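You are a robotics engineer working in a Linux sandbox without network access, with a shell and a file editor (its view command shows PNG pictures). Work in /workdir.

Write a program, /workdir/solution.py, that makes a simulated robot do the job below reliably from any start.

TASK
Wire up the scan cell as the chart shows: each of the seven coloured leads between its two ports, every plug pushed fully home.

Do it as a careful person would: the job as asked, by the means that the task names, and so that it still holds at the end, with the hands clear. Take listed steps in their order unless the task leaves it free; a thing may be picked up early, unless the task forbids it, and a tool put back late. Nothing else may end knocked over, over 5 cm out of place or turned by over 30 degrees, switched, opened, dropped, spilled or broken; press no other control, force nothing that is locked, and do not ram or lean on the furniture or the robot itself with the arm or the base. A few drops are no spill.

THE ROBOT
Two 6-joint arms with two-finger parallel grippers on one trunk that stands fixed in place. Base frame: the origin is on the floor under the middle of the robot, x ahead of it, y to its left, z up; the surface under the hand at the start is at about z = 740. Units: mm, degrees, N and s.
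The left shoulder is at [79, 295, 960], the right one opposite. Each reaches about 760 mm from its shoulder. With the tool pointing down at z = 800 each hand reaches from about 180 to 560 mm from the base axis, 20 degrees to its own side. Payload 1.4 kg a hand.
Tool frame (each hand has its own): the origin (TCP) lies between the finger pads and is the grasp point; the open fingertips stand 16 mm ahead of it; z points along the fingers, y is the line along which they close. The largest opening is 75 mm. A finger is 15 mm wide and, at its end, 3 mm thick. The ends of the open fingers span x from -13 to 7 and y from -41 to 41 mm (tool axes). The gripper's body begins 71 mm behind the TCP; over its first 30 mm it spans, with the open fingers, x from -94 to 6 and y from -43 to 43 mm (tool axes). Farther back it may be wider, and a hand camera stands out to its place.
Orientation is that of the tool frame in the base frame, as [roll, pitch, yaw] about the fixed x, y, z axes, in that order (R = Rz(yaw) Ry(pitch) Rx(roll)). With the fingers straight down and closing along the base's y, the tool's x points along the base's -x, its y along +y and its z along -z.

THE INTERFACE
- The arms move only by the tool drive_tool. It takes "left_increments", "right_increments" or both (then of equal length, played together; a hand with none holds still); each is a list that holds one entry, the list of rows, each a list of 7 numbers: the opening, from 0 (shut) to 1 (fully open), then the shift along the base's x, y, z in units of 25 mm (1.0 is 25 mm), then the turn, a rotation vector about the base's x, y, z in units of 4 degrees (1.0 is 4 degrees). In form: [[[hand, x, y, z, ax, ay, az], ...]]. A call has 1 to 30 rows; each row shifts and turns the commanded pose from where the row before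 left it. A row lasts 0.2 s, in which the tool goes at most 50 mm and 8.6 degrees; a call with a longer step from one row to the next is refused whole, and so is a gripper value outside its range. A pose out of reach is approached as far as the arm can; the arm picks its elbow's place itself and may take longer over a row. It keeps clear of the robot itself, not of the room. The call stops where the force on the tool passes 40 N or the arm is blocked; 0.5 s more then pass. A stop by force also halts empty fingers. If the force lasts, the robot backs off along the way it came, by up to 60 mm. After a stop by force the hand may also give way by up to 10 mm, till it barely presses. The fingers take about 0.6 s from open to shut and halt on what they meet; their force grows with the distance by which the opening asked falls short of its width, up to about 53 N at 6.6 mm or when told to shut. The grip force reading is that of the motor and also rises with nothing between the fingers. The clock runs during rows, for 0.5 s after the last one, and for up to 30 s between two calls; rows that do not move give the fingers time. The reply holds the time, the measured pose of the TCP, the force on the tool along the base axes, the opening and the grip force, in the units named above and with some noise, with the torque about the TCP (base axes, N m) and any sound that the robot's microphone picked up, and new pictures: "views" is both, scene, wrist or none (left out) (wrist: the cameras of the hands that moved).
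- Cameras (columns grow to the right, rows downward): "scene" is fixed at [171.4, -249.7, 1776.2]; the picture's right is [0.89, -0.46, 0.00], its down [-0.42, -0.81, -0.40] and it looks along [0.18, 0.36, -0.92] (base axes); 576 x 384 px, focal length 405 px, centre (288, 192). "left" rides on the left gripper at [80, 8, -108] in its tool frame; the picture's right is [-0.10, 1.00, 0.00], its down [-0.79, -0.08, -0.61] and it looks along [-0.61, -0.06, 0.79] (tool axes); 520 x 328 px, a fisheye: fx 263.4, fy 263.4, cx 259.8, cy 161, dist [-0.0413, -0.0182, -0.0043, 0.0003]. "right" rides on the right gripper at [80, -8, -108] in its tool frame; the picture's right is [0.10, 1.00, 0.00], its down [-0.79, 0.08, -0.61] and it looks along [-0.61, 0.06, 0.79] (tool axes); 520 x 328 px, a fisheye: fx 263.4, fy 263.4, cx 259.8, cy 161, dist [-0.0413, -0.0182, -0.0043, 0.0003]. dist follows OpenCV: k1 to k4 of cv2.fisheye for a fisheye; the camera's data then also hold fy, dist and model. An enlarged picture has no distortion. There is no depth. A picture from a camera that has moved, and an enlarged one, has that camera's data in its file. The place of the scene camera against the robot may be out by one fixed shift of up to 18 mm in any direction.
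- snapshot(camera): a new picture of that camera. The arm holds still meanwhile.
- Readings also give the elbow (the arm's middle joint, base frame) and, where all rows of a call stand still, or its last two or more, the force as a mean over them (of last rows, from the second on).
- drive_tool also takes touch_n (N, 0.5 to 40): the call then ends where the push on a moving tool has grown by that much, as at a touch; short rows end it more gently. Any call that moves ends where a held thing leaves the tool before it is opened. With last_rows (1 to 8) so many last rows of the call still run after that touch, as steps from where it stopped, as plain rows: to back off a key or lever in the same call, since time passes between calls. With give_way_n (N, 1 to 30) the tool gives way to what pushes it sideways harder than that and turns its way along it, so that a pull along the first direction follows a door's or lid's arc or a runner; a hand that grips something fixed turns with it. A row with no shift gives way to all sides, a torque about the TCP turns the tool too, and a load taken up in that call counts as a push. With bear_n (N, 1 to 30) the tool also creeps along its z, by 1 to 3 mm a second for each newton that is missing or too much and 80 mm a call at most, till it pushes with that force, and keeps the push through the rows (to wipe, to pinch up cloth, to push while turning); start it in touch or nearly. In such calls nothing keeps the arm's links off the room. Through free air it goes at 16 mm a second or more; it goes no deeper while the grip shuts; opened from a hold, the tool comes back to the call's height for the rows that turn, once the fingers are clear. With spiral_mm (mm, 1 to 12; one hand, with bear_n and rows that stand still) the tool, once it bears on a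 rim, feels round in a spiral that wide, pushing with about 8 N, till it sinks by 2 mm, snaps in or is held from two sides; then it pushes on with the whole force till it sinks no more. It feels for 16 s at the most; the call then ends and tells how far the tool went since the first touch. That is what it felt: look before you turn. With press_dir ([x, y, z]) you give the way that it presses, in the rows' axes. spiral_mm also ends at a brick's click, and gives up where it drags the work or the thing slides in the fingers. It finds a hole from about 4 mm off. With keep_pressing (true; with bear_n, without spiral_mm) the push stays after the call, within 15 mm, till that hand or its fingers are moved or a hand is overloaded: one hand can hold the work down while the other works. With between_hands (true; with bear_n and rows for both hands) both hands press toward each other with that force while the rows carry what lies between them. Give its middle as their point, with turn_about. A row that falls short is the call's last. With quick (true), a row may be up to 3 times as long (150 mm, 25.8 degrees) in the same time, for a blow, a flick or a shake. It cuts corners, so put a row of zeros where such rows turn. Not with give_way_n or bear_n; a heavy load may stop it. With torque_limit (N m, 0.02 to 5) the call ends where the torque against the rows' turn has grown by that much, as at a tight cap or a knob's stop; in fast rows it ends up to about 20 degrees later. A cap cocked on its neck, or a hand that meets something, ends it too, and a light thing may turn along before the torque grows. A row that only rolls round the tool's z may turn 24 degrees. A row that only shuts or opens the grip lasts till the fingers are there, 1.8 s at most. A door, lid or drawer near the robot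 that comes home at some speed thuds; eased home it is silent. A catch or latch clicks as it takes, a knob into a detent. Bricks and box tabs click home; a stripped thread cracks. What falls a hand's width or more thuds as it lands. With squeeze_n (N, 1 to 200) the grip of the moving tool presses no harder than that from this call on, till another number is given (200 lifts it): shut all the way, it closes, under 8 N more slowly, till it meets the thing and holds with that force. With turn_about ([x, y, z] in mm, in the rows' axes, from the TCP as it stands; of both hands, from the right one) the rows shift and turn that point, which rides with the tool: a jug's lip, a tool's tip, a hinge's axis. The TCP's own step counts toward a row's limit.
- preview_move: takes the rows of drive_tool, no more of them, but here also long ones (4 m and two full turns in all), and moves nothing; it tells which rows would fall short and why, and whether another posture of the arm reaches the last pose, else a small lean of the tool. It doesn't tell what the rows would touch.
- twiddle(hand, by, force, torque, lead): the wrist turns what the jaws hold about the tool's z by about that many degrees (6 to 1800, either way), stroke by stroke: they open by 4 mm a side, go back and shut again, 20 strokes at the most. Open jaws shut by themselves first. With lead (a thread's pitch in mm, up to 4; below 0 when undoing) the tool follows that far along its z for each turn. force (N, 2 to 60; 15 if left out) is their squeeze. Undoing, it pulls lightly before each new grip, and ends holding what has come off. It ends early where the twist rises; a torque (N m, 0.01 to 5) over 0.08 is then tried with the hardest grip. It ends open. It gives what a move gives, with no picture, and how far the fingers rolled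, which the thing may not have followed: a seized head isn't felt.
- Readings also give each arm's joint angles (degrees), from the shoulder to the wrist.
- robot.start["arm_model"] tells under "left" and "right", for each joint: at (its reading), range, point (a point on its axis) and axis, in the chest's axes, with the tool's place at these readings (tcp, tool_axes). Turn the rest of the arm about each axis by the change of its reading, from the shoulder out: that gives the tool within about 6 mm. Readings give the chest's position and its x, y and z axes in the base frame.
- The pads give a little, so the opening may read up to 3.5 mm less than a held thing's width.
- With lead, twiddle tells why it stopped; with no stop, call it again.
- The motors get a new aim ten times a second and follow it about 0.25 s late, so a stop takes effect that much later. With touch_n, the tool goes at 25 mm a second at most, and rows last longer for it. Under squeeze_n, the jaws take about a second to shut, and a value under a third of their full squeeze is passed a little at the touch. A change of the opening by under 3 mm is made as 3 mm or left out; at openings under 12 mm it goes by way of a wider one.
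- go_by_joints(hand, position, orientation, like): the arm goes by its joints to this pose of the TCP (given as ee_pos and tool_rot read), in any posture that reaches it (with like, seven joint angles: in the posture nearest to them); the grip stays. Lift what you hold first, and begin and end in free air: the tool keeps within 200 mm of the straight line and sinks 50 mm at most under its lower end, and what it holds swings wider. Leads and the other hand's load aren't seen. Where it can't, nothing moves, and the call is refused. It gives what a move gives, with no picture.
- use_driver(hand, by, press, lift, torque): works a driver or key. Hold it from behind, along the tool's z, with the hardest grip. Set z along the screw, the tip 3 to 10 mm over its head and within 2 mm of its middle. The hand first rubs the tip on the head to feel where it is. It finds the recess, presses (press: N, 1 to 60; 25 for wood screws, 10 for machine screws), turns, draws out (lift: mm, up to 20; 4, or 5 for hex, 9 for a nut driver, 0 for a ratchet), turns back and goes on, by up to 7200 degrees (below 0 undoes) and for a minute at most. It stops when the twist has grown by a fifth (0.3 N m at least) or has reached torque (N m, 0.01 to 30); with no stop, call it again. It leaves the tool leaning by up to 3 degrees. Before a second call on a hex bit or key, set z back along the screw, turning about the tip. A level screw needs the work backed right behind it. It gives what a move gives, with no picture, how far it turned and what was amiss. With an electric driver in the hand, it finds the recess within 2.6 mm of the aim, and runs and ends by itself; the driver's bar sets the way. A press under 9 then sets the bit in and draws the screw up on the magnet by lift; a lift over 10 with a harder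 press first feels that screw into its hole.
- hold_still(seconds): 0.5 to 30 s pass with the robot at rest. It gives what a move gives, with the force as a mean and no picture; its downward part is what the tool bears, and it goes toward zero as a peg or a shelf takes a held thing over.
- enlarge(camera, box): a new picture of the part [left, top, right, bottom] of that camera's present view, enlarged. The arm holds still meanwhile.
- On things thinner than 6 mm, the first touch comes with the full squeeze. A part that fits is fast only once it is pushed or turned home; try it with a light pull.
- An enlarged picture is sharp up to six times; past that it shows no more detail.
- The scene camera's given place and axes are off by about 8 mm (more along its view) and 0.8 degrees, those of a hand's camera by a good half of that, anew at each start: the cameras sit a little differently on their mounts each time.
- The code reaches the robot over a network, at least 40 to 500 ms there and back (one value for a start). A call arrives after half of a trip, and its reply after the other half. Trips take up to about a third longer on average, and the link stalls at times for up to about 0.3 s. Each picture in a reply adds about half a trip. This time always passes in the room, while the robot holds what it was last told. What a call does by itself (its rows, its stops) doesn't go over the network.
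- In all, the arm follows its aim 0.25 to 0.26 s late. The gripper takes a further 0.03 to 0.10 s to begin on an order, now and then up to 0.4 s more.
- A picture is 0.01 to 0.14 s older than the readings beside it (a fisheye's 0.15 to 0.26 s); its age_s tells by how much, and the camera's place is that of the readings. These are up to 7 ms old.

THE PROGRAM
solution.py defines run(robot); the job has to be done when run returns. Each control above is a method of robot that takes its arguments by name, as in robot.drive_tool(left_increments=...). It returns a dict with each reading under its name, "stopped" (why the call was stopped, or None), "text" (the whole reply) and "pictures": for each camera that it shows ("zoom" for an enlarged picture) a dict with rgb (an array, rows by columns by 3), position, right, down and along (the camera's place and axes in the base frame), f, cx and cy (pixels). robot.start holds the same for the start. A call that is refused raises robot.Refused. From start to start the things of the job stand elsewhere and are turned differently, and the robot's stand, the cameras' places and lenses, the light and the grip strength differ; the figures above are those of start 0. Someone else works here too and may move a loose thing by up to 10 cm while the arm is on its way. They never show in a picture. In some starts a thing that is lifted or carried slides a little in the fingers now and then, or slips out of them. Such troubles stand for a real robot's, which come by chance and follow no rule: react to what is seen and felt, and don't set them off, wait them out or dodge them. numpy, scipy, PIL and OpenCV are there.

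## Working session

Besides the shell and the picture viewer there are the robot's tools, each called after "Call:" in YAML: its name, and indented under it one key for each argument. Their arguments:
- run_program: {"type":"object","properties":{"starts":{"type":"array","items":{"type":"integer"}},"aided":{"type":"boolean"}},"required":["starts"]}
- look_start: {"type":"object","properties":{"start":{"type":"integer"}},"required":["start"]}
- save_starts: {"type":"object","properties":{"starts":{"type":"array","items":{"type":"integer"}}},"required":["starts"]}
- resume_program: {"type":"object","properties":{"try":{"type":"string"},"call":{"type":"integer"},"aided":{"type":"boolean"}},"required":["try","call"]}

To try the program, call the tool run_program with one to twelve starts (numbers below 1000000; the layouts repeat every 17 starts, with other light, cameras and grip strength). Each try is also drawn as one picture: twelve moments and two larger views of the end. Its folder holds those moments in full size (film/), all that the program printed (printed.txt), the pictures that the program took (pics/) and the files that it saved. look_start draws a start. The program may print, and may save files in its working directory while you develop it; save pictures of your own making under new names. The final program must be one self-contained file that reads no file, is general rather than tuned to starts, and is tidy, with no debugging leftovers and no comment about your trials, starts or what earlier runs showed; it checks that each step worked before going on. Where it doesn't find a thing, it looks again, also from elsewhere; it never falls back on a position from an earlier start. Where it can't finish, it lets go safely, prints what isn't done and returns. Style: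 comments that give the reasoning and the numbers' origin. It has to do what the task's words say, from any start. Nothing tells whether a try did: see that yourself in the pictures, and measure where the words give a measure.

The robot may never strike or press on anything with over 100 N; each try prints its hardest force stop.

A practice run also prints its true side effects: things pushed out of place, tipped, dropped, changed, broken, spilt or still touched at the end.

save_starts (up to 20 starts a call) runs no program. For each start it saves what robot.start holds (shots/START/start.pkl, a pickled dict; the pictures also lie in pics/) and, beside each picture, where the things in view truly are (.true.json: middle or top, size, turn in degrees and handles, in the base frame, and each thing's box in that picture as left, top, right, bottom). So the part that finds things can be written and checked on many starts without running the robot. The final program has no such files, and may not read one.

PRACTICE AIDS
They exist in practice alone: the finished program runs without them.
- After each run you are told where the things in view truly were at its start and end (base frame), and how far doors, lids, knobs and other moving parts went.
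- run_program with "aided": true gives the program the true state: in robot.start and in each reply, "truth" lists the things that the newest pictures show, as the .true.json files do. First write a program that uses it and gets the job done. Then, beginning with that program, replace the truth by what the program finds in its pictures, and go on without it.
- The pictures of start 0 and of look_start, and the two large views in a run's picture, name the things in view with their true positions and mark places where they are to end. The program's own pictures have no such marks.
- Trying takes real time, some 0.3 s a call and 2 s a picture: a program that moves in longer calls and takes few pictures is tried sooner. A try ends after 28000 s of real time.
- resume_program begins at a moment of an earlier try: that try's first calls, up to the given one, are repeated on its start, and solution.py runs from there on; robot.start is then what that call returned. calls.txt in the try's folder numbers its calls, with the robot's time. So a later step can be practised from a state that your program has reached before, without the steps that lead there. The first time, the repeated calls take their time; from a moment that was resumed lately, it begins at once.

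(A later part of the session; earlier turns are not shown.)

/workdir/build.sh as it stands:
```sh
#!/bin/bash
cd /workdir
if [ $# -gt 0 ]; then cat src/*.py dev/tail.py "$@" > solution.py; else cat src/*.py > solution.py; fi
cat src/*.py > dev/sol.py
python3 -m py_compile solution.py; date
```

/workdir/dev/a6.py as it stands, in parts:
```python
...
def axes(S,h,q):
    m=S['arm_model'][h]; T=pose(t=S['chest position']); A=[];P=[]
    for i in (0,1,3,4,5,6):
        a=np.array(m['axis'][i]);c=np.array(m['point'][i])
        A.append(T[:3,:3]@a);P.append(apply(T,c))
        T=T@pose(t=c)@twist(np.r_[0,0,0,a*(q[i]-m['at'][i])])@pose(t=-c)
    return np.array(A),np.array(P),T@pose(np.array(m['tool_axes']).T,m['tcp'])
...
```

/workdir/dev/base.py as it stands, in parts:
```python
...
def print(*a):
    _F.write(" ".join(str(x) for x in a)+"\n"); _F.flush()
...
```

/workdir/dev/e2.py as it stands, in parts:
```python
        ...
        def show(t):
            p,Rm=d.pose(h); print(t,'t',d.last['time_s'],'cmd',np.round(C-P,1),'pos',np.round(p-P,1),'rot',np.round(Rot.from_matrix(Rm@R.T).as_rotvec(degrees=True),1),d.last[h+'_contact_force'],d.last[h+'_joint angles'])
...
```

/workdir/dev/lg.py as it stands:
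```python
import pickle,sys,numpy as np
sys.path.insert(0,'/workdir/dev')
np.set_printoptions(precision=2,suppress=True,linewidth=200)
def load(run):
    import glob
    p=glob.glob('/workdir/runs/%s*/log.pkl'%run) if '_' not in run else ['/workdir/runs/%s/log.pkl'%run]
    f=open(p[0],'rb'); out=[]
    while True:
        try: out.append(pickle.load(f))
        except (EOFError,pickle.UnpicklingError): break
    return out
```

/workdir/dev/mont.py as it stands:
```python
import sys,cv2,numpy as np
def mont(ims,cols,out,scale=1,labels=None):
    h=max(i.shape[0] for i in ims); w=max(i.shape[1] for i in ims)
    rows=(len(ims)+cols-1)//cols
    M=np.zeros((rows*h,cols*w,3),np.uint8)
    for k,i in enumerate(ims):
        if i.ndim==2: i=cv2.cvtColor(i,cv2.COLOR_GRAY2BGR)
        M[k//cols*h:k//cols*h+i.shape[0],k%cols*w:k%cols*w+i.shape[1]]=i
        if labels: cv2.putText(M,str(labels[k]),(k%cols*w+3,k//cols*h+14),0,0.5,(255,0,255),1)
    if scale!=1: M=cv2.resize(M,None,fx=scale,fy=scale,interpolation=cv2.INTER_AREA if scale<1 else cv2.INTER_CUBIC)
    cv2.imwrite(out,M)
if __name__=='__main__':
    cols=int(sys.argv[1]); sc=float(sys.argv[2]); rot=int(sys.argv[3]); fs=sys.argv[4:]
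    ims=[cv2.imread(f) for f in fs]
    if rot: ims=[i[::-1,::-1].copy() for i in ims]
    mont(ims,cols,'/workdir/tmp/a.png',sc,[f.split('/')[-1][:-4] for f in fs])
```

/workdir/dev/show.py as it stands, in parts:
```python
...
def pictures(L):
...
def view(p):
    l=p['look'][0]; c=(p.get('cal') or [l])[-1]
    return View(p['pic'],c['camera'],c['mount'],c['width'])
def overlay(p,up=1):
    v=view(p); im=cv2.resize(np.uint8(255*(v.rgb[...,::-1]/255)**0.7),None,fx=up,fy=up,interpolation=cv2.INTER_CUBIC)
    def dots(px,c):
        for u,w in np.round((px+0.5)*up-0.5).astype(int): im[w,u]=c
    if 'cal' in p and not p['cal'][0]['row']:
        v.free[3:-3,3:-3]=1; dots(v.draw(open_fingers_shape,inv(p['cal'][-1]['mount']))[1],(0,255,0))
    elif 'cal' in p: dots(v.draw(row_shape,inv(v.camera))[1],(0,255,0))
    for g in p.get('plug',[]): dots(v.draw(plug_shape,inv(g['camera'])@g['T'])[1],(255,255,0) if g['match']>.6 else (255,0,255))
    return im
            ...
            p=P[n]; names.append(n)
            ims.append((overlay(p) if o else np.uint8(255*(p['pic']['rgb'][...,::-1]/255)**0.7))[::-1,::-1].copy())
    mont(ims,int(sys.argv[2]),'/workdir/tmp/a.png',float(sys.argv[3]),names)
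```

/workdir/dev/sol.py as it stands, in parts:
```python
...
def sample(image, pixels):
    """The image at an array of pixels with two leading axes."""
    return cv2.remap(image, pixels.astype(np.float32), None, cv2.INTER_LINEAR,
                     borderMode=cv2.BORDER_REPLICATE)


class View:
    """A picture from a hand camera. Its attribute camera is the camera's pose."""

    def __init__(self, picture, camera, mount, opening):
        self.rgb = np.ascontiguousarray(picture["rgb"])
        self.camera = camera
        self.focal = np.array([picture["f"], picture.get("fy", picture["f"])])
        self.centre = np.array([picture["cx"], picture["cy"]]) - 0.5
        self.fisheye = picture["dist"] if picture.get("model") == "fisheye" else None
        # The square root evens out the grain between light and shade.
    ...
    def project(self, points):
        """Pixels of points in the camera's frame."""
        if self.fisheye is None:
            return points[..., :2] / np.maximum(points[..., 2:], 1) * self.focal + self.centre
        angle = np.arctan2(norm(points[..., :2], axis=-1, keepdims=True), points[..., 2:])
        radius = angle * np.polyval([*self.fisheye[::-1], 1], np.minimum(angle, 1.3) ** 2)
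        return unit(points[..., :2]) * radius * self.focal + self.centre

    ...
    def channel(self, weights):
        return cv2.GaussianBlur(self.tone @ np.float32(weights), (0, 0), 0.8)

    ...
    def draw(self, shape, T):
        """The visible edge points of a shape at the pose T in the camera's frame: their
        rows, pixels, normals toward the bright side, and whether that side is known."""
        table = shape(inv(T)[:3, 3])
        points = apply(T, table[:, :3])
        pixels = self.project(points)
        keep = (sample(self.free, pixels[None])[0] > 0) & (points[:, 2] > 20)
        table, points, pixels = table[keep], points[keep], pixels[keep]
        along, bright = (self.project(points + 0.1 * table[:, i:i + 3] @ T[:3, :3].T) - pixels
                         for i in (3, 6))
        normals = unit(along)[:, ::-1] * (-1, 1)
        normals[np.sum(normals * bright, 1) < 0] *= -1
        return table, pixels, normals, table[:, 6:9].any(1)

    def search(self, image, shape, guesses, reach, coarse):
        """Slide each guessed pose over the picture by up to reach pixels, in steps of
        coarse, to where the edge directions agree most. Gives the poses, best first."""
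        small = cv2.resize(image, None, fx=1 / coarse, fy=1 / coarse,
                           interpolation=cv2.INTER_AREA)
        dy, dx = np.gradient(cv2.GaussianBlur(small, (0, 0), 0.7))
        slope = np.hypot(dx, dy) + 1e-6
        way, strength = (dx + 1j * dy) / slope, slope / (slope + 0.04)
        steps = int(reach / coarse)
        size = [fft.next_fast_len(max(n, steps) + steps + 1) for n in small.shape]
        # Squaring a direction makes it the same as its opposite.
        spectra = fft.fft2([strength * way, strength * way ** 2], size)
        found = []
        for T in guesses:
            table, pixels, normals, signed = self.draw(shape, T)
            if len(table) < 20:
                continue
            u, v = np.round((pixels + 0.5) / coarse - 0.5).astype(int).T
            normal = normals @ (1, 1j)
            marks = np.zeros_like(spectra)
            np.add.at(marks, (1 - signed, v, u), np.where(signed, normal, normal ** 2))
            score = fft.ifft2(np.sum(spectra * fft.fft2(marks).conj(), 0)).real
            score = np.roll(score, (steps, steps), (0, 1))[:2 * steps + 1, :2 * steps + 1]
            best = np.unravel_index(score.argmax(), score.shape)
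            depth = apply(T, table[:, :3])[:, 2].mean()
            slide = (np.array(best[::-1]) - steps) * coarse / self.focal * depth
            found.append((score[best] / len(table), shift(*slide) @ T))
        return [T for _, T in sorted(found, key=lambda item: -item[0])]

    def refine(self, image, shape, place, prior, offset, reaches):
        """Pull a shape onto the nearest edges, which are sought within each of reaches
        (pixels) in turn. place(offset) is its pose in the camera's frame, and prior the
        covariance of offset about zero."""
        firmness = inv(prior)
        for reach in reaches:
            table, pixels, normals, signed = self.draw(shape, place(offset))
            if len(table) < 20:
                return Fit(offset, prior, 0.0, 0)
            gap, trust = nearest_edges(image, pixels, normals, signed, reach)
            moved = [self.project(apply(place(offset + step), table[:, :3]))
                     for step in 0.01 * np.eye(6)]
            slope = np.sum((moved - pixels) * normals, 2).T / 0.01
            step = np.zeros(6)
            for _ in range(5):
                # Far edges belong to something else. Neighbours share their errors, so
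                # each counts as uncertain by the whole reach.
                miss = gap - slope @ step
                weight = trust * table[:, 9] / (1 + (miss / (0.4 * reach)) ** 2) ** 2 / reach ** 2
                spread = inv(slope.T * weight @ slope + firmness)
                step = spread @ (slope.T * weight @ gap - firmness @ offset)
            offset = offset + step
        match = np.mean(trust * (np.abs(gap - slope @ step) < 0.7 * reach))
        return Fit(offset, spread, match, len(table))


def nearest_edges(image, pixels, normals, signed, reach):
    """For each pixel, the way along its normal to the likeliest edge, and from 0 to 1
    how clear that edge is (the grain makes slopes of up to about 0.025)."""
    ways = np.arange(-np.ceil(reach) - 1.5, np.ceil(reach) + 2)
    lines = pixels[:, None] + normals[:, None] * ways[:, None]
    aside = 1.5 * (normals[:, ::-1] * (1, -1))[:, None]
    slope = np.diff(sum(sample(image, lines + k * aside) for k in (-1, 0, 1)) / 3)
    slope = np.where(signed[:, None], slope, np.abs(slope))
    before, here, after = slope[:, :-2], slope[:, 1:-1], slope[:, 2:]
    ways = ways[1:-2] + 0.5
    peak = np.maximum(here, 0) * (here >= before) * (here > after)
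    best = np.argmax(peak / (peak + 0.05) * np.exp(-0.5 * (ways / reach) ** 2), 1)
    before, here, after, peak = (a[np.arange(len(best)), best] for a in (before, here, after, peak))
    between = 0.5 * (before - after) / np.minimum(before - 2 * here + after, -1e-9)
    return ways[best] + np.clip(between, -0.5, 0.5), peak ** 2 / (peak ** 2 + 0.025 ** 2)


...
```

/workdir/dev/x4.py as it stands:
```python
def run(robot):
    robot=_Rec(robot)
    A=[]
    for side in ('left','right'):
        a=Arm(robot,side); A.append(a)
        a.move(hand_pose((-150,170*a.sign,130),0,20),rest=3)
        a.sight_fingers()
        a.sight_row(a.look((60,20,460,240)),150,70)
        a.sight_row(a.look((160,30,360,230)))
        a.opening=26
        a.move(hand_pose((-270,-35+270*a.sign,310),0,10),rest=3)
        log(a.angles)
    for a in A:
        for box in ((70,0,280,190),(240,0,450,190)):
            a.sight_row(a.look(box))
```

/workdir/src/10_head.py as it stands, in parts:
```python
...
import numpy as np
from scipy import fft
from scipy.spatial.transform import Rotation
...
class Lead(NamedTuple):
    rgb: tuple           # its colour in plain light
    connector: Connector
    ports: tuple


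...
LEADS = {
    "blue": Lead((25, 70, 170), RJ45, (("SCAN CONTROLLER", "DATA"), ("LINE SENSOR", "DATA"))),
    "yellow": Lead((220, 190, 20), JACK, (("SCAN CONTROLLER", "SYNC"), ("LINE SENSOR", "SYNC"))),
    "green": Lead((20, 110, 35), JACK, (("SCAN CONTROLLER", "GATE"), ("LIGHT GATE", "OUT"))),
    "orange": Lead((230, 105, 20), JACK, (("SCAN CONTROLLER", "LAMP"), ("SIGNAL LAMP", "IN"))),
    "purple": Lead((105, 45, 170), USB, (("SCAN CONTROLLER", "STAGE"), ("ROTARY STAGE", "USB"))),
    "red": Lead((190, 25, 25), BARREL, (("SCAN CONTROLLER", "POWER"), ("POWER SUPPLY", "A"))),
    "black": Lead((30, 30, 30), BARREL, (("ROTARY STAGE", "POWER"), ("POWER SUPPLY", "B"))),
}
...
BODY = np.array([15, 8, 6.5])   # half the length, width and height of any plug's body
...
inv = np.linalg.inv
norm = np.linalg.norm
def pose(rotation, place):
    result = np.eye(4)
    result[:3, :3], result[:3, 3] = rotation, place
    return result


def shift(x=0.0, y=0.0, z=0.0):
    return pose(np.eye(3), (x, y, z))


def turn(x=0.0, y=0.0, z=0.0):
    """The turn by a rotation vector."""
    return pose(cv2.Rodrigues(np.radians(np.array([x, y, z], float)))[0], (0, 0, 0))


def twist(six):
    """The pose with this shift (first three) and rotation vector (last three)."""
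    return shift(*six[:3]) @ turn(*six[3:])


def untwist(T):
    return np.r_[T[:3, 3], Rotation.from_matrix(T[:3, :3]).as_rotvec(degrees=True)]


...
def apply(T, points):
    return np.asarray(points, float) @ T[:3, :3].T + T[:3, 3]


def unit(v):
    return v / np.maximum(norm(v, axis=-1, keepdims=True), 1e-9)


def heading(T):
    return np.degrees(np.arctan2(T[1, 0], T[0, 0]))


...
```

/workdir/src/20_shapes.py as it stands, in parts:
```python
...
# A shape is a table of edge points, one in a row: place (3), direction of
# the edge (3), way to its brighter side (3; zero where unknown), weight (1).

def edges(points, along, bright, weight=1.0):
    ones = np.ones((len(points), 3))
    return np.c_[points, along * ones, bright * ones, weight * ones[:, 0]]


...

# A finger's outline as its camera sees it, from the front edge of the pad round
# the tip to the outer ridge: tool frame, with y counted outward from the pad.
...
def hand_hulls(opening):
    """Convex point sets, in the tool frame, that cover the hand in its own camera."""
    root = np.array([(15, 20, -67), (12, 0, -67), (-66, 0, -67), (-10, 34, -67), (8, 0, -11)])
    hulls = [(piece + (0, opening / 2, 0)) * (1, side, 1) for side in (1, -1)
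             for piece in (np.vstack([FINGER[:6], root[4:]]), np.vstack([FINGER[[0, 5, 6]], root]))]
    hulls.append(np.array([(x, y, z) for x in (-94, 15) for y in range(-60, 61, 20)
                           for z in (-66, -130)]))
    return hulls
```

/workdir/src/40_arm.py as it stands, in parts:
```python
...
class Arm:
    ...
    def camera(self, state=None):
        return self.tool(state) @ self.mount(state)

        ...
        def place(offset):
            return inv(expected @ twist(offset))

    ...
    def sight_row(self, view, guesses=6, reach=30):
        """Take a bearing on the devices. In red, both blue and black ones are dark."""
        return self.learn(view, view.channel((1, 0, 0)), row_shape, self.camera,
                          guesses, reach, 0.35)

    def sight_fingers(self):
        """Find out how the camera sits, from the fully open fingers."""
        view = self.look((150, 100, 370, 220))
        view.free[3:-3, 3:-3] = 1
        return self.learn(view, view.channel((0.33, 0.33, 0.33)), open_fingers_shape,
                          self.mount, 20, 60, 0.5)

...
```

View /workdir/tmp/a.png

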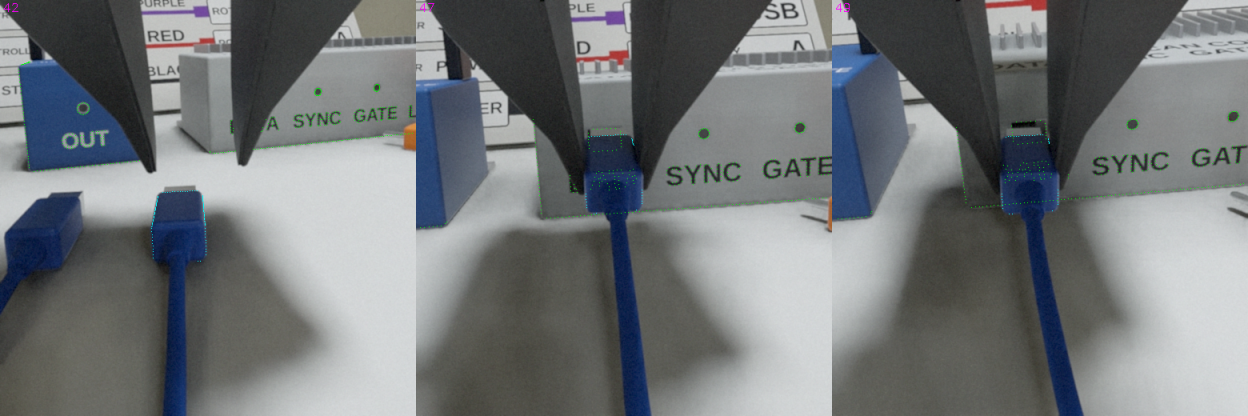

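```bash
cd /workdir
python3 - <<'E'
s=open('src/10_head.py').read()
s=s.replace('''    rgb: tuple           # its colour in plain light
''','''    hue: float           # as an angle from red; black has none
    saturation: float    # the least that it shows, in deep shade
''')
for a,b in (("(25, 70, 170)","220, 0.3"),("(220, 190, 20)","50, 0.35"),("(20, 110, 35)","128, 0.25"),("(230, 105, 20)","21, 0.45"),("(105, 45, 170)","270, 0.2"),("(190, 25, 25)","1, 0.45"),("(30, 30, 30)","None, 0")):
    s=s.replace(a,b)
open('src/10_head.py','w').write(s)

s=open('src/20_shapes.py').read()
s=s.replace('''# the edge (3), way to its brighter side (3; zero where unknown), weight (1).

def edges(points, along, bright, weight=1.0):
    ones = np.ones((len(points), 3))
    return np.c_[points, along * ones, bright * ones, weight * ones[:, 0]]
''','''# the edge (3), way to its brighter side (3; zero where unknown).

def edges(points, along, bright):
    ones = np.ones((len(points), 3))
    return np.c_[points, along * ones, bright * ones]


def grid(xs, ys, zs):
    return np.stack(np.meshgrid(xs, ys, zs, indexing="ij"), -1).reshape(-1, 3).astype(float)
''')
s=s.replace('''# A finger's outline as''','''PLUG_HULL = np.vstack([grid((-16, 16), (-9, 9), (-7.5, 7.5)), grid((-30, 27), (-4, 4), (-3, 3))])
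PLUG_CORE = np.vstack([grid(range(-12, 13, 4), (-5, 0, 5), 0), grid(range(-28, -15, 2), 0, 0)])

# A finger's outline as''')
s=s.replace('''    hulls.append(np.array([(x, y, z) for x in (-94, 15) for y in range(-60, 61, 20)
                           for z in (-66, -130)]))
    return hulls
''','''    return hulls + [grid((-94, 15), range(-60, 61, 20), (-66, -130))]
''')
open('src/20_shapes.py','w').write(s)
E
cat > src/30_view.py <<'E'

# ----------------------------------------------------------------- pictures

class Fit(NamedTuple):
    offset: np.ndarray   # the twist from the expected pose
    spread: np.ndarray   # its covariance
    match: float         # share of the shape's visible edge points that the picture has
    seen: int            # number of visible edge points


class Plug(NamedTuple):
    colour: str
    pose: np.ndarray
    score: float         # from 0 to 1: how well its outline and its colour match


def sample(image, pixels):
    """The image at an array of pixels with two leading axes."""
    return cv2.remap(image, pixels.astype(np.float32), None, cv2.INTER_LINEAR,
                     borderMode=cv2.BORDER_REPLICATE)


def blur(image, width):
    return cv2.GaussianBlur(image, (0, 0), width)


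class View:
    """A picture from a hand camera. Its attribute camera is the camera's pose."""

    def __init__(self, picture, camera, mount, opening):
        self.camera = camera
        self.focal = picture["f"]
        self.centre = np.array([picture["cx"], picture["cy"]]) - 0.5
        # The lightest quarter of any picture is white table or grey housing.
        rgb = blur(np.float32(picture["rgb"]), 0.8)
        least = rgb.min(2)
        white = np.median(rgb[least >= np.percentile(least, 75)], 0) + 1
        self.rgb = rgb * (white.mean() / white)
        self.chroma = self.rgb @ np.complex64(np.exp(2j * np.pi * np.arange(3) / 3))
        self.grey = self.rgb.mean(2)
        # The square root evens out the grain between light and shade.
        self.tone = np.sqrt(self.rgb + 4) / 4
        self.free = np.pad(np.ones(np.subtract(self.grey.shape, 6), np.uint8), 3)
        self.layers = {}
        for hull in hand_hulls(opening):
            self.hide(apply(camera @ inv(mount), hull))

    def project(self, points):
        """Pixels of points in the camera's frame."""
        return points[..., :2] / np.maximum(points[..., 2:], 1) * self.focal + self.centre

    def pixels(self, points):
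        """Pixels of points in the cell frame."""
        return self.project(apply(inv(self.camera), points))

    def hide(self, points):
        """Leave the convex hull of these points out of all further fits."""
        hull = cv2.convexHull(np.round(self.pixels(points)).astype(np.int32))
        cv2.fillConvexPoly(self.free, hull, 0)

    def layer(self, colour):
        """Two images of one lead: in the first it is darker than its surroundings and has
        true edges; the second is 1 on it and 0 elsewhere."""
        if colour not in self.layers:
            self.layers[colour] = (self.black_layer() if LEADS[colour].hue is None
                                   else self.hue_layer(LEADS[colour]))
        return self.layers[colour]

    def hue_layer(self, lead):
        # Each pixel is taken as a mix of grey and the two nearest of the leads' hues. So
        # shadows and all the other leads count as nothing.
        gaps = np.radians([(other.hue - lead.hue) % 360 for other in LEADS.values()
                           if other.hue not in (None, lead.hue)])
        turned = self.chroma * np.complex64(np.exp(-1j * np.radians(lead.hue)))
        slant = np.float32(np.where(turned.imag > 0, np.tan(gaps.min()), np.tan(gaps.max())))
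        amount = np.maximum(turned.real - turned.imag / slant, 0)
        saturation = amount / (3 * self.grey + 15)
        return (-amount / (8 * np.sqrt(cv2.blur(self.grey, (21, 21)) + 4)),
                np.clip(2 * saturation / lead.saturation - 0.7, 0, 1))

    def black_layer(self):
        # The hand's shadow is as dark as a black plug in the light, but wider than two
        # plugs side by side. Against its surroundings black has a third of the light.
        value = self.rgb.max(2)
        size = int(40 * self.focal * abs(self.camera[2, 2] / self.camera[2, 3])) // 2 * 2 + 1
        ground = cv2.morphologyEx(blur(value, 1.5), cv2.MORPH_CLOSE, np.ones((size, size)))
        dull = np.clip(3 - 15 * np.abs(self.chroma) / (3 * self.grey + 15), 0, 1)
        return np.sqrt(value + 4) / 4, np.clip(2.75 - 5 * value / (ground + 1), 0, 1) * dull

    def cover(self, colour, points):
        """How surely each point shows the colour, from 0 to 1; NaN where it is hidden."""
        pixels = self.pixels(points)
        return np.where(sample(self.free, pixels), sample(self.layer(colour)[1], pixels), np.nan)

    def draw(self, shape, T):
        """The visible edge points of a shape at the pose T in the camera's frame: their
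        places, pixels, normals toward the bright side, and whether that side is known."""
        table = shape(inv(T)[:3, 3])
        points = apply(T, table[:, :3])
        pixels = self.project(points)
        keep = (sample(self.free, pixels[None])[0] > 0) & (points[:, 2] > 20)
        table, points, pixels = table[keep], points[keep], pixels[keep]
        along, bright = (self.project(points + 0.1 * table[:, i:i + 3] @ T[:3, :3].T) - pixels
                         for i in (3, 6))
        normals = unit(along)[:, ::-1] * (-1, 1)
        normals[np.sum(normals * bright, 1) < 0] *= -1
        return table[:, :3], pixels, normals, table[:, 6:].any(1)

    def search(self, image, shape, guesses, reach, coarse):
        """Slide each guessed pose over the picture by up to reach pixels, in steps of
        coarse, to where the edge directions agree most. Gives the poses, best first."""
        drawings = [(T, *self.draw(shape, T)) for T in guesses]
        drawings = [drawing for drawing in drawings if len(drawing[1]) >= 20]
        if not drawings:
            return []
        covered = np.vstack([drawing[2] for drawing in drawings])
        low = np.maximum(covered.min(0) - reach - 3 * coarse, 0).astype(int)
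        high = (covered.max(0) + reach + 3 * coarse).astype(int)
        small = cv2.resize(image[low[1]:high[1], low[0]:high[0]], None, fx=1 / coarse,
                           fy=1 / coarse, interpolation=cv2.INTER_AREA)
        dy, dx = np.gradient(blur(small, 0.7))
        slope = np.hypot(dx, dy) + 1e-6
        way, strength = (dx + 1j * dy) / slope, slope / (slope + 0.04)
        steps = int(reach / coarse)
        size = [fft.next_fast_len(max(n, steps) + steps + 1) for n in small.shape]
        # Squaring a direction makes it the same as its opposite.
        spectra = fft.fft2([strength * way, strength * way ** 2], size)
        found = []
        for T, places, pixels, normals, signed in drawings:
            u, v = np.round((pixels - low + 0.5) / coarse - 0.5).astype(int).T
            normal = normals @ (1, 1j)
            marks = np.zeros_like(spectra)
            np.add.at(marks, (1 - signed, v, u), np.where(signed, normal, normal ** 2))
            score = fft.ifft2(np.sum(spectra * fft.fft2(marks).conj(), 0)).real
            score = np.roll(score, (steps, steps), (0, 1))[:2 * steps + 1, :2 * steps + 1]
            best = np.unravel_index(score.argmax(), score.shape)
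            depth = apply(T, places)[:, 2].mean()
            slide = (np.array(best[::-1]) - steps) * coarse / self.focal * depth
            found.append((score[best] / (len(places) + 20), shift(*slide) @ T))
        return [T for _, T in sorted(found, key=lambda item: -item[0])]

    def refine(self, image, shape, place, prior, offset, reaches):
        """Pull a shape onto the nearest edges, which are sought within each of reaches
        (pixels) in turn. place(offset) is its pose in the camera's frame, and prior the
        covariance of offset about zero."""
        # A seventh unknown is how far the light bleeds into the dark: about half a pixel.
        firmness = inv(block_diag(prior, 0.5 ** 2))
        for reach in reaches:
            places, pixels, normals, signed = self.draw(shape, place(offset))
            if len(places) < 20:
                return Fit(offset, prior, 0.0, 0)
            gap, trust = nearest_edges(image, pixels, normals, signed, reach)
            moved = [self.project(apply(place(offset + step), places)) for step in 0.01 * np.eye(6)]
            slope = np.c_[np.sum((moved - pixels) * normals, 2).T / 0.01, signed]
            step = np.zeros(7)
            for _ in range(5):
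                # Far edges belong to something else. Neighbours share their errors, so
                # each counts as uncertain by the whole reach.
                miss = gap - slope @ step
                weight = trust / (1 + (miss / (0.4 * reach)) ** 2) ** 2 / reach ** 2
                spread = inv(slope.T * weight @ slope + firmness)
                step = spread @ (slope.T * weight @ gap - firmness[:, :6] @ offset)
            offset = offset + step[:6]
        match = np.mean(trust * (np.abs(gap - slope @ step) < 0.7 * reach))
        return Fit(offset, spread[:6, :6], match, len(places))


def nearest_edges(image, pixels, normals, signed, reach):
    """For each pixel, the way along its normal to the likeliest edge, and from 0 to 1
    how clear that edge is (the grain makes slopes of up to about 0.025)."""
    ways = np.arange(-np.ceil(reach) - 1.5, np.ceil(reach) + 2)
    lines = pixels[:, None] + normals[:, None] * ways[:, None]
    aside = 1.5 * (normals[:, ::-1] * (1, -1))[:, None]
    slope = np.diff(sum(sample(image, lines + k * aside) for k in (-1, 0, 1)) / 3)
    slope = np.where(signed[:, None], slope, np.abs(slope))
    before, here, after = slope[:, :-2], slope[:, 1:-1], slope[:, 2:]
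    ways = ways[1:-2] + 0.5
    peak = np.maximum(here, 0) * (here >= before) * (here > after)
    best = np.argmax(peak / (peak + 0.05) * np.exp(-0.5 * (ways / reach) ** 2), 1)
    before, here, after, peak = (a[np.arange(len(best)), best] for a in (before, here, after, peak))
    summit = 0.5 * (before - after) / np.minimum(before - 2 * here + after, -1e-9)
    return ways[best] + np.clip(summit, -0.5, 0.5), peak ** 2 / (peak ** 2 + 0.025 ** 2)


def fit_plug(view, colour, guesses, doubt, reach=0):
    """The plug that best matches one of the guessed poses, up to reach mm from it. doubt
    holds the standard deviations of its shift and turn from there."""
    image = view.layer(colour)[0]
    seen = [inv(view.camera) @ guess for guess in guesses]
    scale = view.focal / max(seen[0][2, 3], 50)   # pixels to the mm
    starts = seen
    if reach:
        starts = view.search(image, plug_shape, seen, reach * scale, int(0.7 * scale + 1))[:3]
    reaches = np.maximum(1.5, scale * np.array([2, 1.5, 1, 0.6, 0.4]))
    plugs = [Plug(colour, guesses[0], 0.0)]
    for start in starts:
        origin = min(seen, key=lambda T: norm((T - start)[:3, :3]))
        fit = view.refine(image, plug_shape, lambda x: origin @ twist(x),
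                          np.diag(np.square(doubt)), untwist(inv(origin) @ start), reaches)
        T = view.camera @ origin @ twist(fit.offset)
        filled = np.nan_to_num(view.cover(colour, apply(T, PLUG_CORE)[None]), nan=0.7).mean()
        score = fit.match * min(1, fit.seen / 60) * min(1, filled + 0.2)
        plugs.append(Plug(colour, T, score - 0.003 * np.sum((fit.offset / doubt) ** 2)))
    return max(plugs, key=lambda plug: plug.score)


def find_plugs(view, colour, xs, ys):
    """The plugs of a colour that lie on the table within xs and ys, ranges in whole mm."""
    points = grid(xs, ys, BODY[2]).reshape(len(xs), len(ys), 3)
    # A body is 16 mm wide; a cable has 4, and two side by side have 8.
    depth = cv2.distanceTransform(np.uint8(view.cover(colour, points) > 0.5), cv2.DIST_L2, 5)
    depth[cv2.dilate(depth, np.ones((41, 41))) > 21] = 0   # a device or the floor
    plugs = []
    for _ in range(6):
        if depth.max() < 4.8:
            break
        middle = points.reshape(-1, 3)[depth.argmax()]
        plug = fit_plug(view, colour, [shift(*middle) @ turn(z=yaw) for yaw in range(0, 360, 15)],
                        (20, 20, 1, 3, 2, 10), 16)
        depth[norm(points - middle, axis=2) < 9] = 0
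        if plug.score > 0.35:
            plugs.append(plug)
            depth[(np.abs(apply(inv(plug.pose), points))[..., :2] < (22, 9)).all(2)] = 0
    return plugs

E
sed -i 's/^from scipy import fft/from scipy import fft\nfrom scipy.linalg import block_diag/' src/10_head.py
python3 - <<'E'
s=open('/workdir/src/40_arm.py').read()
s=s.replace("view.channel((1, 0, 0))","view.tone[..., 0].copy()").replace("view.channel((0.33, 0.33, 0.33))","view.tone.mean(2)")
open('/workdir/src/40_arm.py','w').write(s)
s=open('/workdir/dev/show.py').read()
s=s.replace("v.rgb[...,::-1]","p['pic']['rgb'][...,::-1]")
open('/workdir/dev/show.py','w').write(s)
E
bash build.sh dev/x4.py; cd dev; cat > d1.py <<'E'
from show import *
import time
ims=[]
for r in sys.argv[1:]:
    P=pictures(load(r))
    for n in (11,14):
        t=time.time(); v=view(P[n]); im=P[n]['pic']['rgb'][...,::-1].copy(); im=cv2.resize(im,None,fx=2,fy=2); out=[]
        for c in LEADS:
            for p in find_plugs(v,c,range(-330,-2),range(-580,520)):
                out.append('%s %.0f %.0f %.0f %.2f'%(c[:3],*p.pose[:2,3],heading(p.pose),p.score))
                for u,w in np.round(v.draw(plug_shape,inv(v.camera)@p.pose)[1]*2+.5).astype(int): im[w,u]=(255,255,0)
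        print(n,'%.1fs'%(time.time()-t),' | '.join(out)); ims.append(im[::-1,::-1][150:650].copy())
mont(ims,2,'/workdir/tmp/a.png',0.9)
E
python3 d1.py 010_start109 010_start113
```

```text
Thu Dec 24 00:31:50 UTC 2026
11 1.2s blu -156 142 27 0.63 | blu -175 180 29 0.63 | yel -125 -150 -31 0.79 | yel -103 -112 -41 0.52 | gre -60 141 -1 0.58 | gre -62 185 175 0.65 | ora -59 48 -18 0.62 | ora -49 88 -12 0.85 | pur -80 -374 -25 0.68 | red -53 -20 3 0.97 | red -51 -34 -90 0.52 | red -50 -34 -89 0.50 | red -53 -20 3 0.96 | bla -87 -255 -7 0.98 | bla -82 -214 -7 0.97 | bla -84 -211 -9 0.57 | bla -87 -255 -7 0.98 | bla -87 -255 -7 0.98
14 1.5s blu -174 179 29 0.98 | blu -156 142 25 0.96 | blu -174 179 29 0.98 | yel -102 -113 -32 0.99 | yel -125 -149 -28 0.99 | gre -61 184 1 0.97 | gre -60 142 2 0.98 | gre -61 184 1 0.97 | gre -61 184 1 0.97 | gre -60 142 2 0.97 | gre -61 184 1 0.97 | ora -49 88 -10 0.99 | ora -58 48 -9 0.99 | ora -58 48 -9 0.99 | red -50 -27 -93 0.61 | red -54 -43 -1 0.99 | red -50 -27 -93 0.56 | red -54 -43 -1 0.99 | red -54 -43 -1 0.99 | red -56 -23 136 0.44 | bla -81 -213 -7 1.00 | bla -87 -255 -7 1.00
11 1.1s blu -69 139 27 0.74 | blu -89 175 21 0.74 | yel -136 -149 17 0.99 | yel -148 -108 17 0.98 | gre -57 255 2 0.93 | ora -85 25 -25 0.96 | ora -68 64 -24 0.90 | pur -111 -338 -39 0.97 | red -52 -136 13 0.99 | red -60 -95 13 0.99 | bla -155 -226 34 0.93 | bla -136 -262 33 0.95 | bla -155 -225 34 0.94 | bla -155 -226 33 0.93 | bla -155 -225 34 0.94 | bla -136 -262 33 0.95
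14 1.2s blu -90 176 26 0.95 | blu -69 139 30 0.80 | yel -148 -107 18 0.93 | yel -137 -147 17 0.97 | gre -60 297 2 0.97 | gre -58 255 2 0.98 | gre -60 297 2 0.97 | gre -60 297 2 0.97 | gre -60 297 2 0.97 | gre -58 255 2 0.98 | ora -69 65 -21 0.99 | ora -86 27 -22 0.99 | pur -111 -338 -40 0.78 | red -61 -95 14 0.98 | red -52 -136 14 0.97 | bla -136 -261 32 1.00 | bla -155 -224 33 1.00
```

```bash
cd /workdir/dev; cat > d2.py <<'E'
from show import *
ims=[]
for r,n in (('010_start109',11),('010_start109',14),('009',92),('009',57),('009',17),('010_start109',9)):
    P=pictures(load(r)); v=view(P[n]); im=P[n]['pic']['rgb'][...,::-1]
    m=np.zeros(im.shape)
    for c,bgr in zip(LEADS,((255,80,0),(0,255,255),(0,200,0),(0,128,255),(255,0,180),(0,0,255),(150,150,150))): m+=v.layer(c)[1][...,None]*bgr
    ims+=[np.uint8(np.clip(m,0,255))[::-1,::-1].copy()]
mont(ims,3,'/workdir/tmp/a.png',1)
E
python3 d2.py
```

```text
(no output)
```

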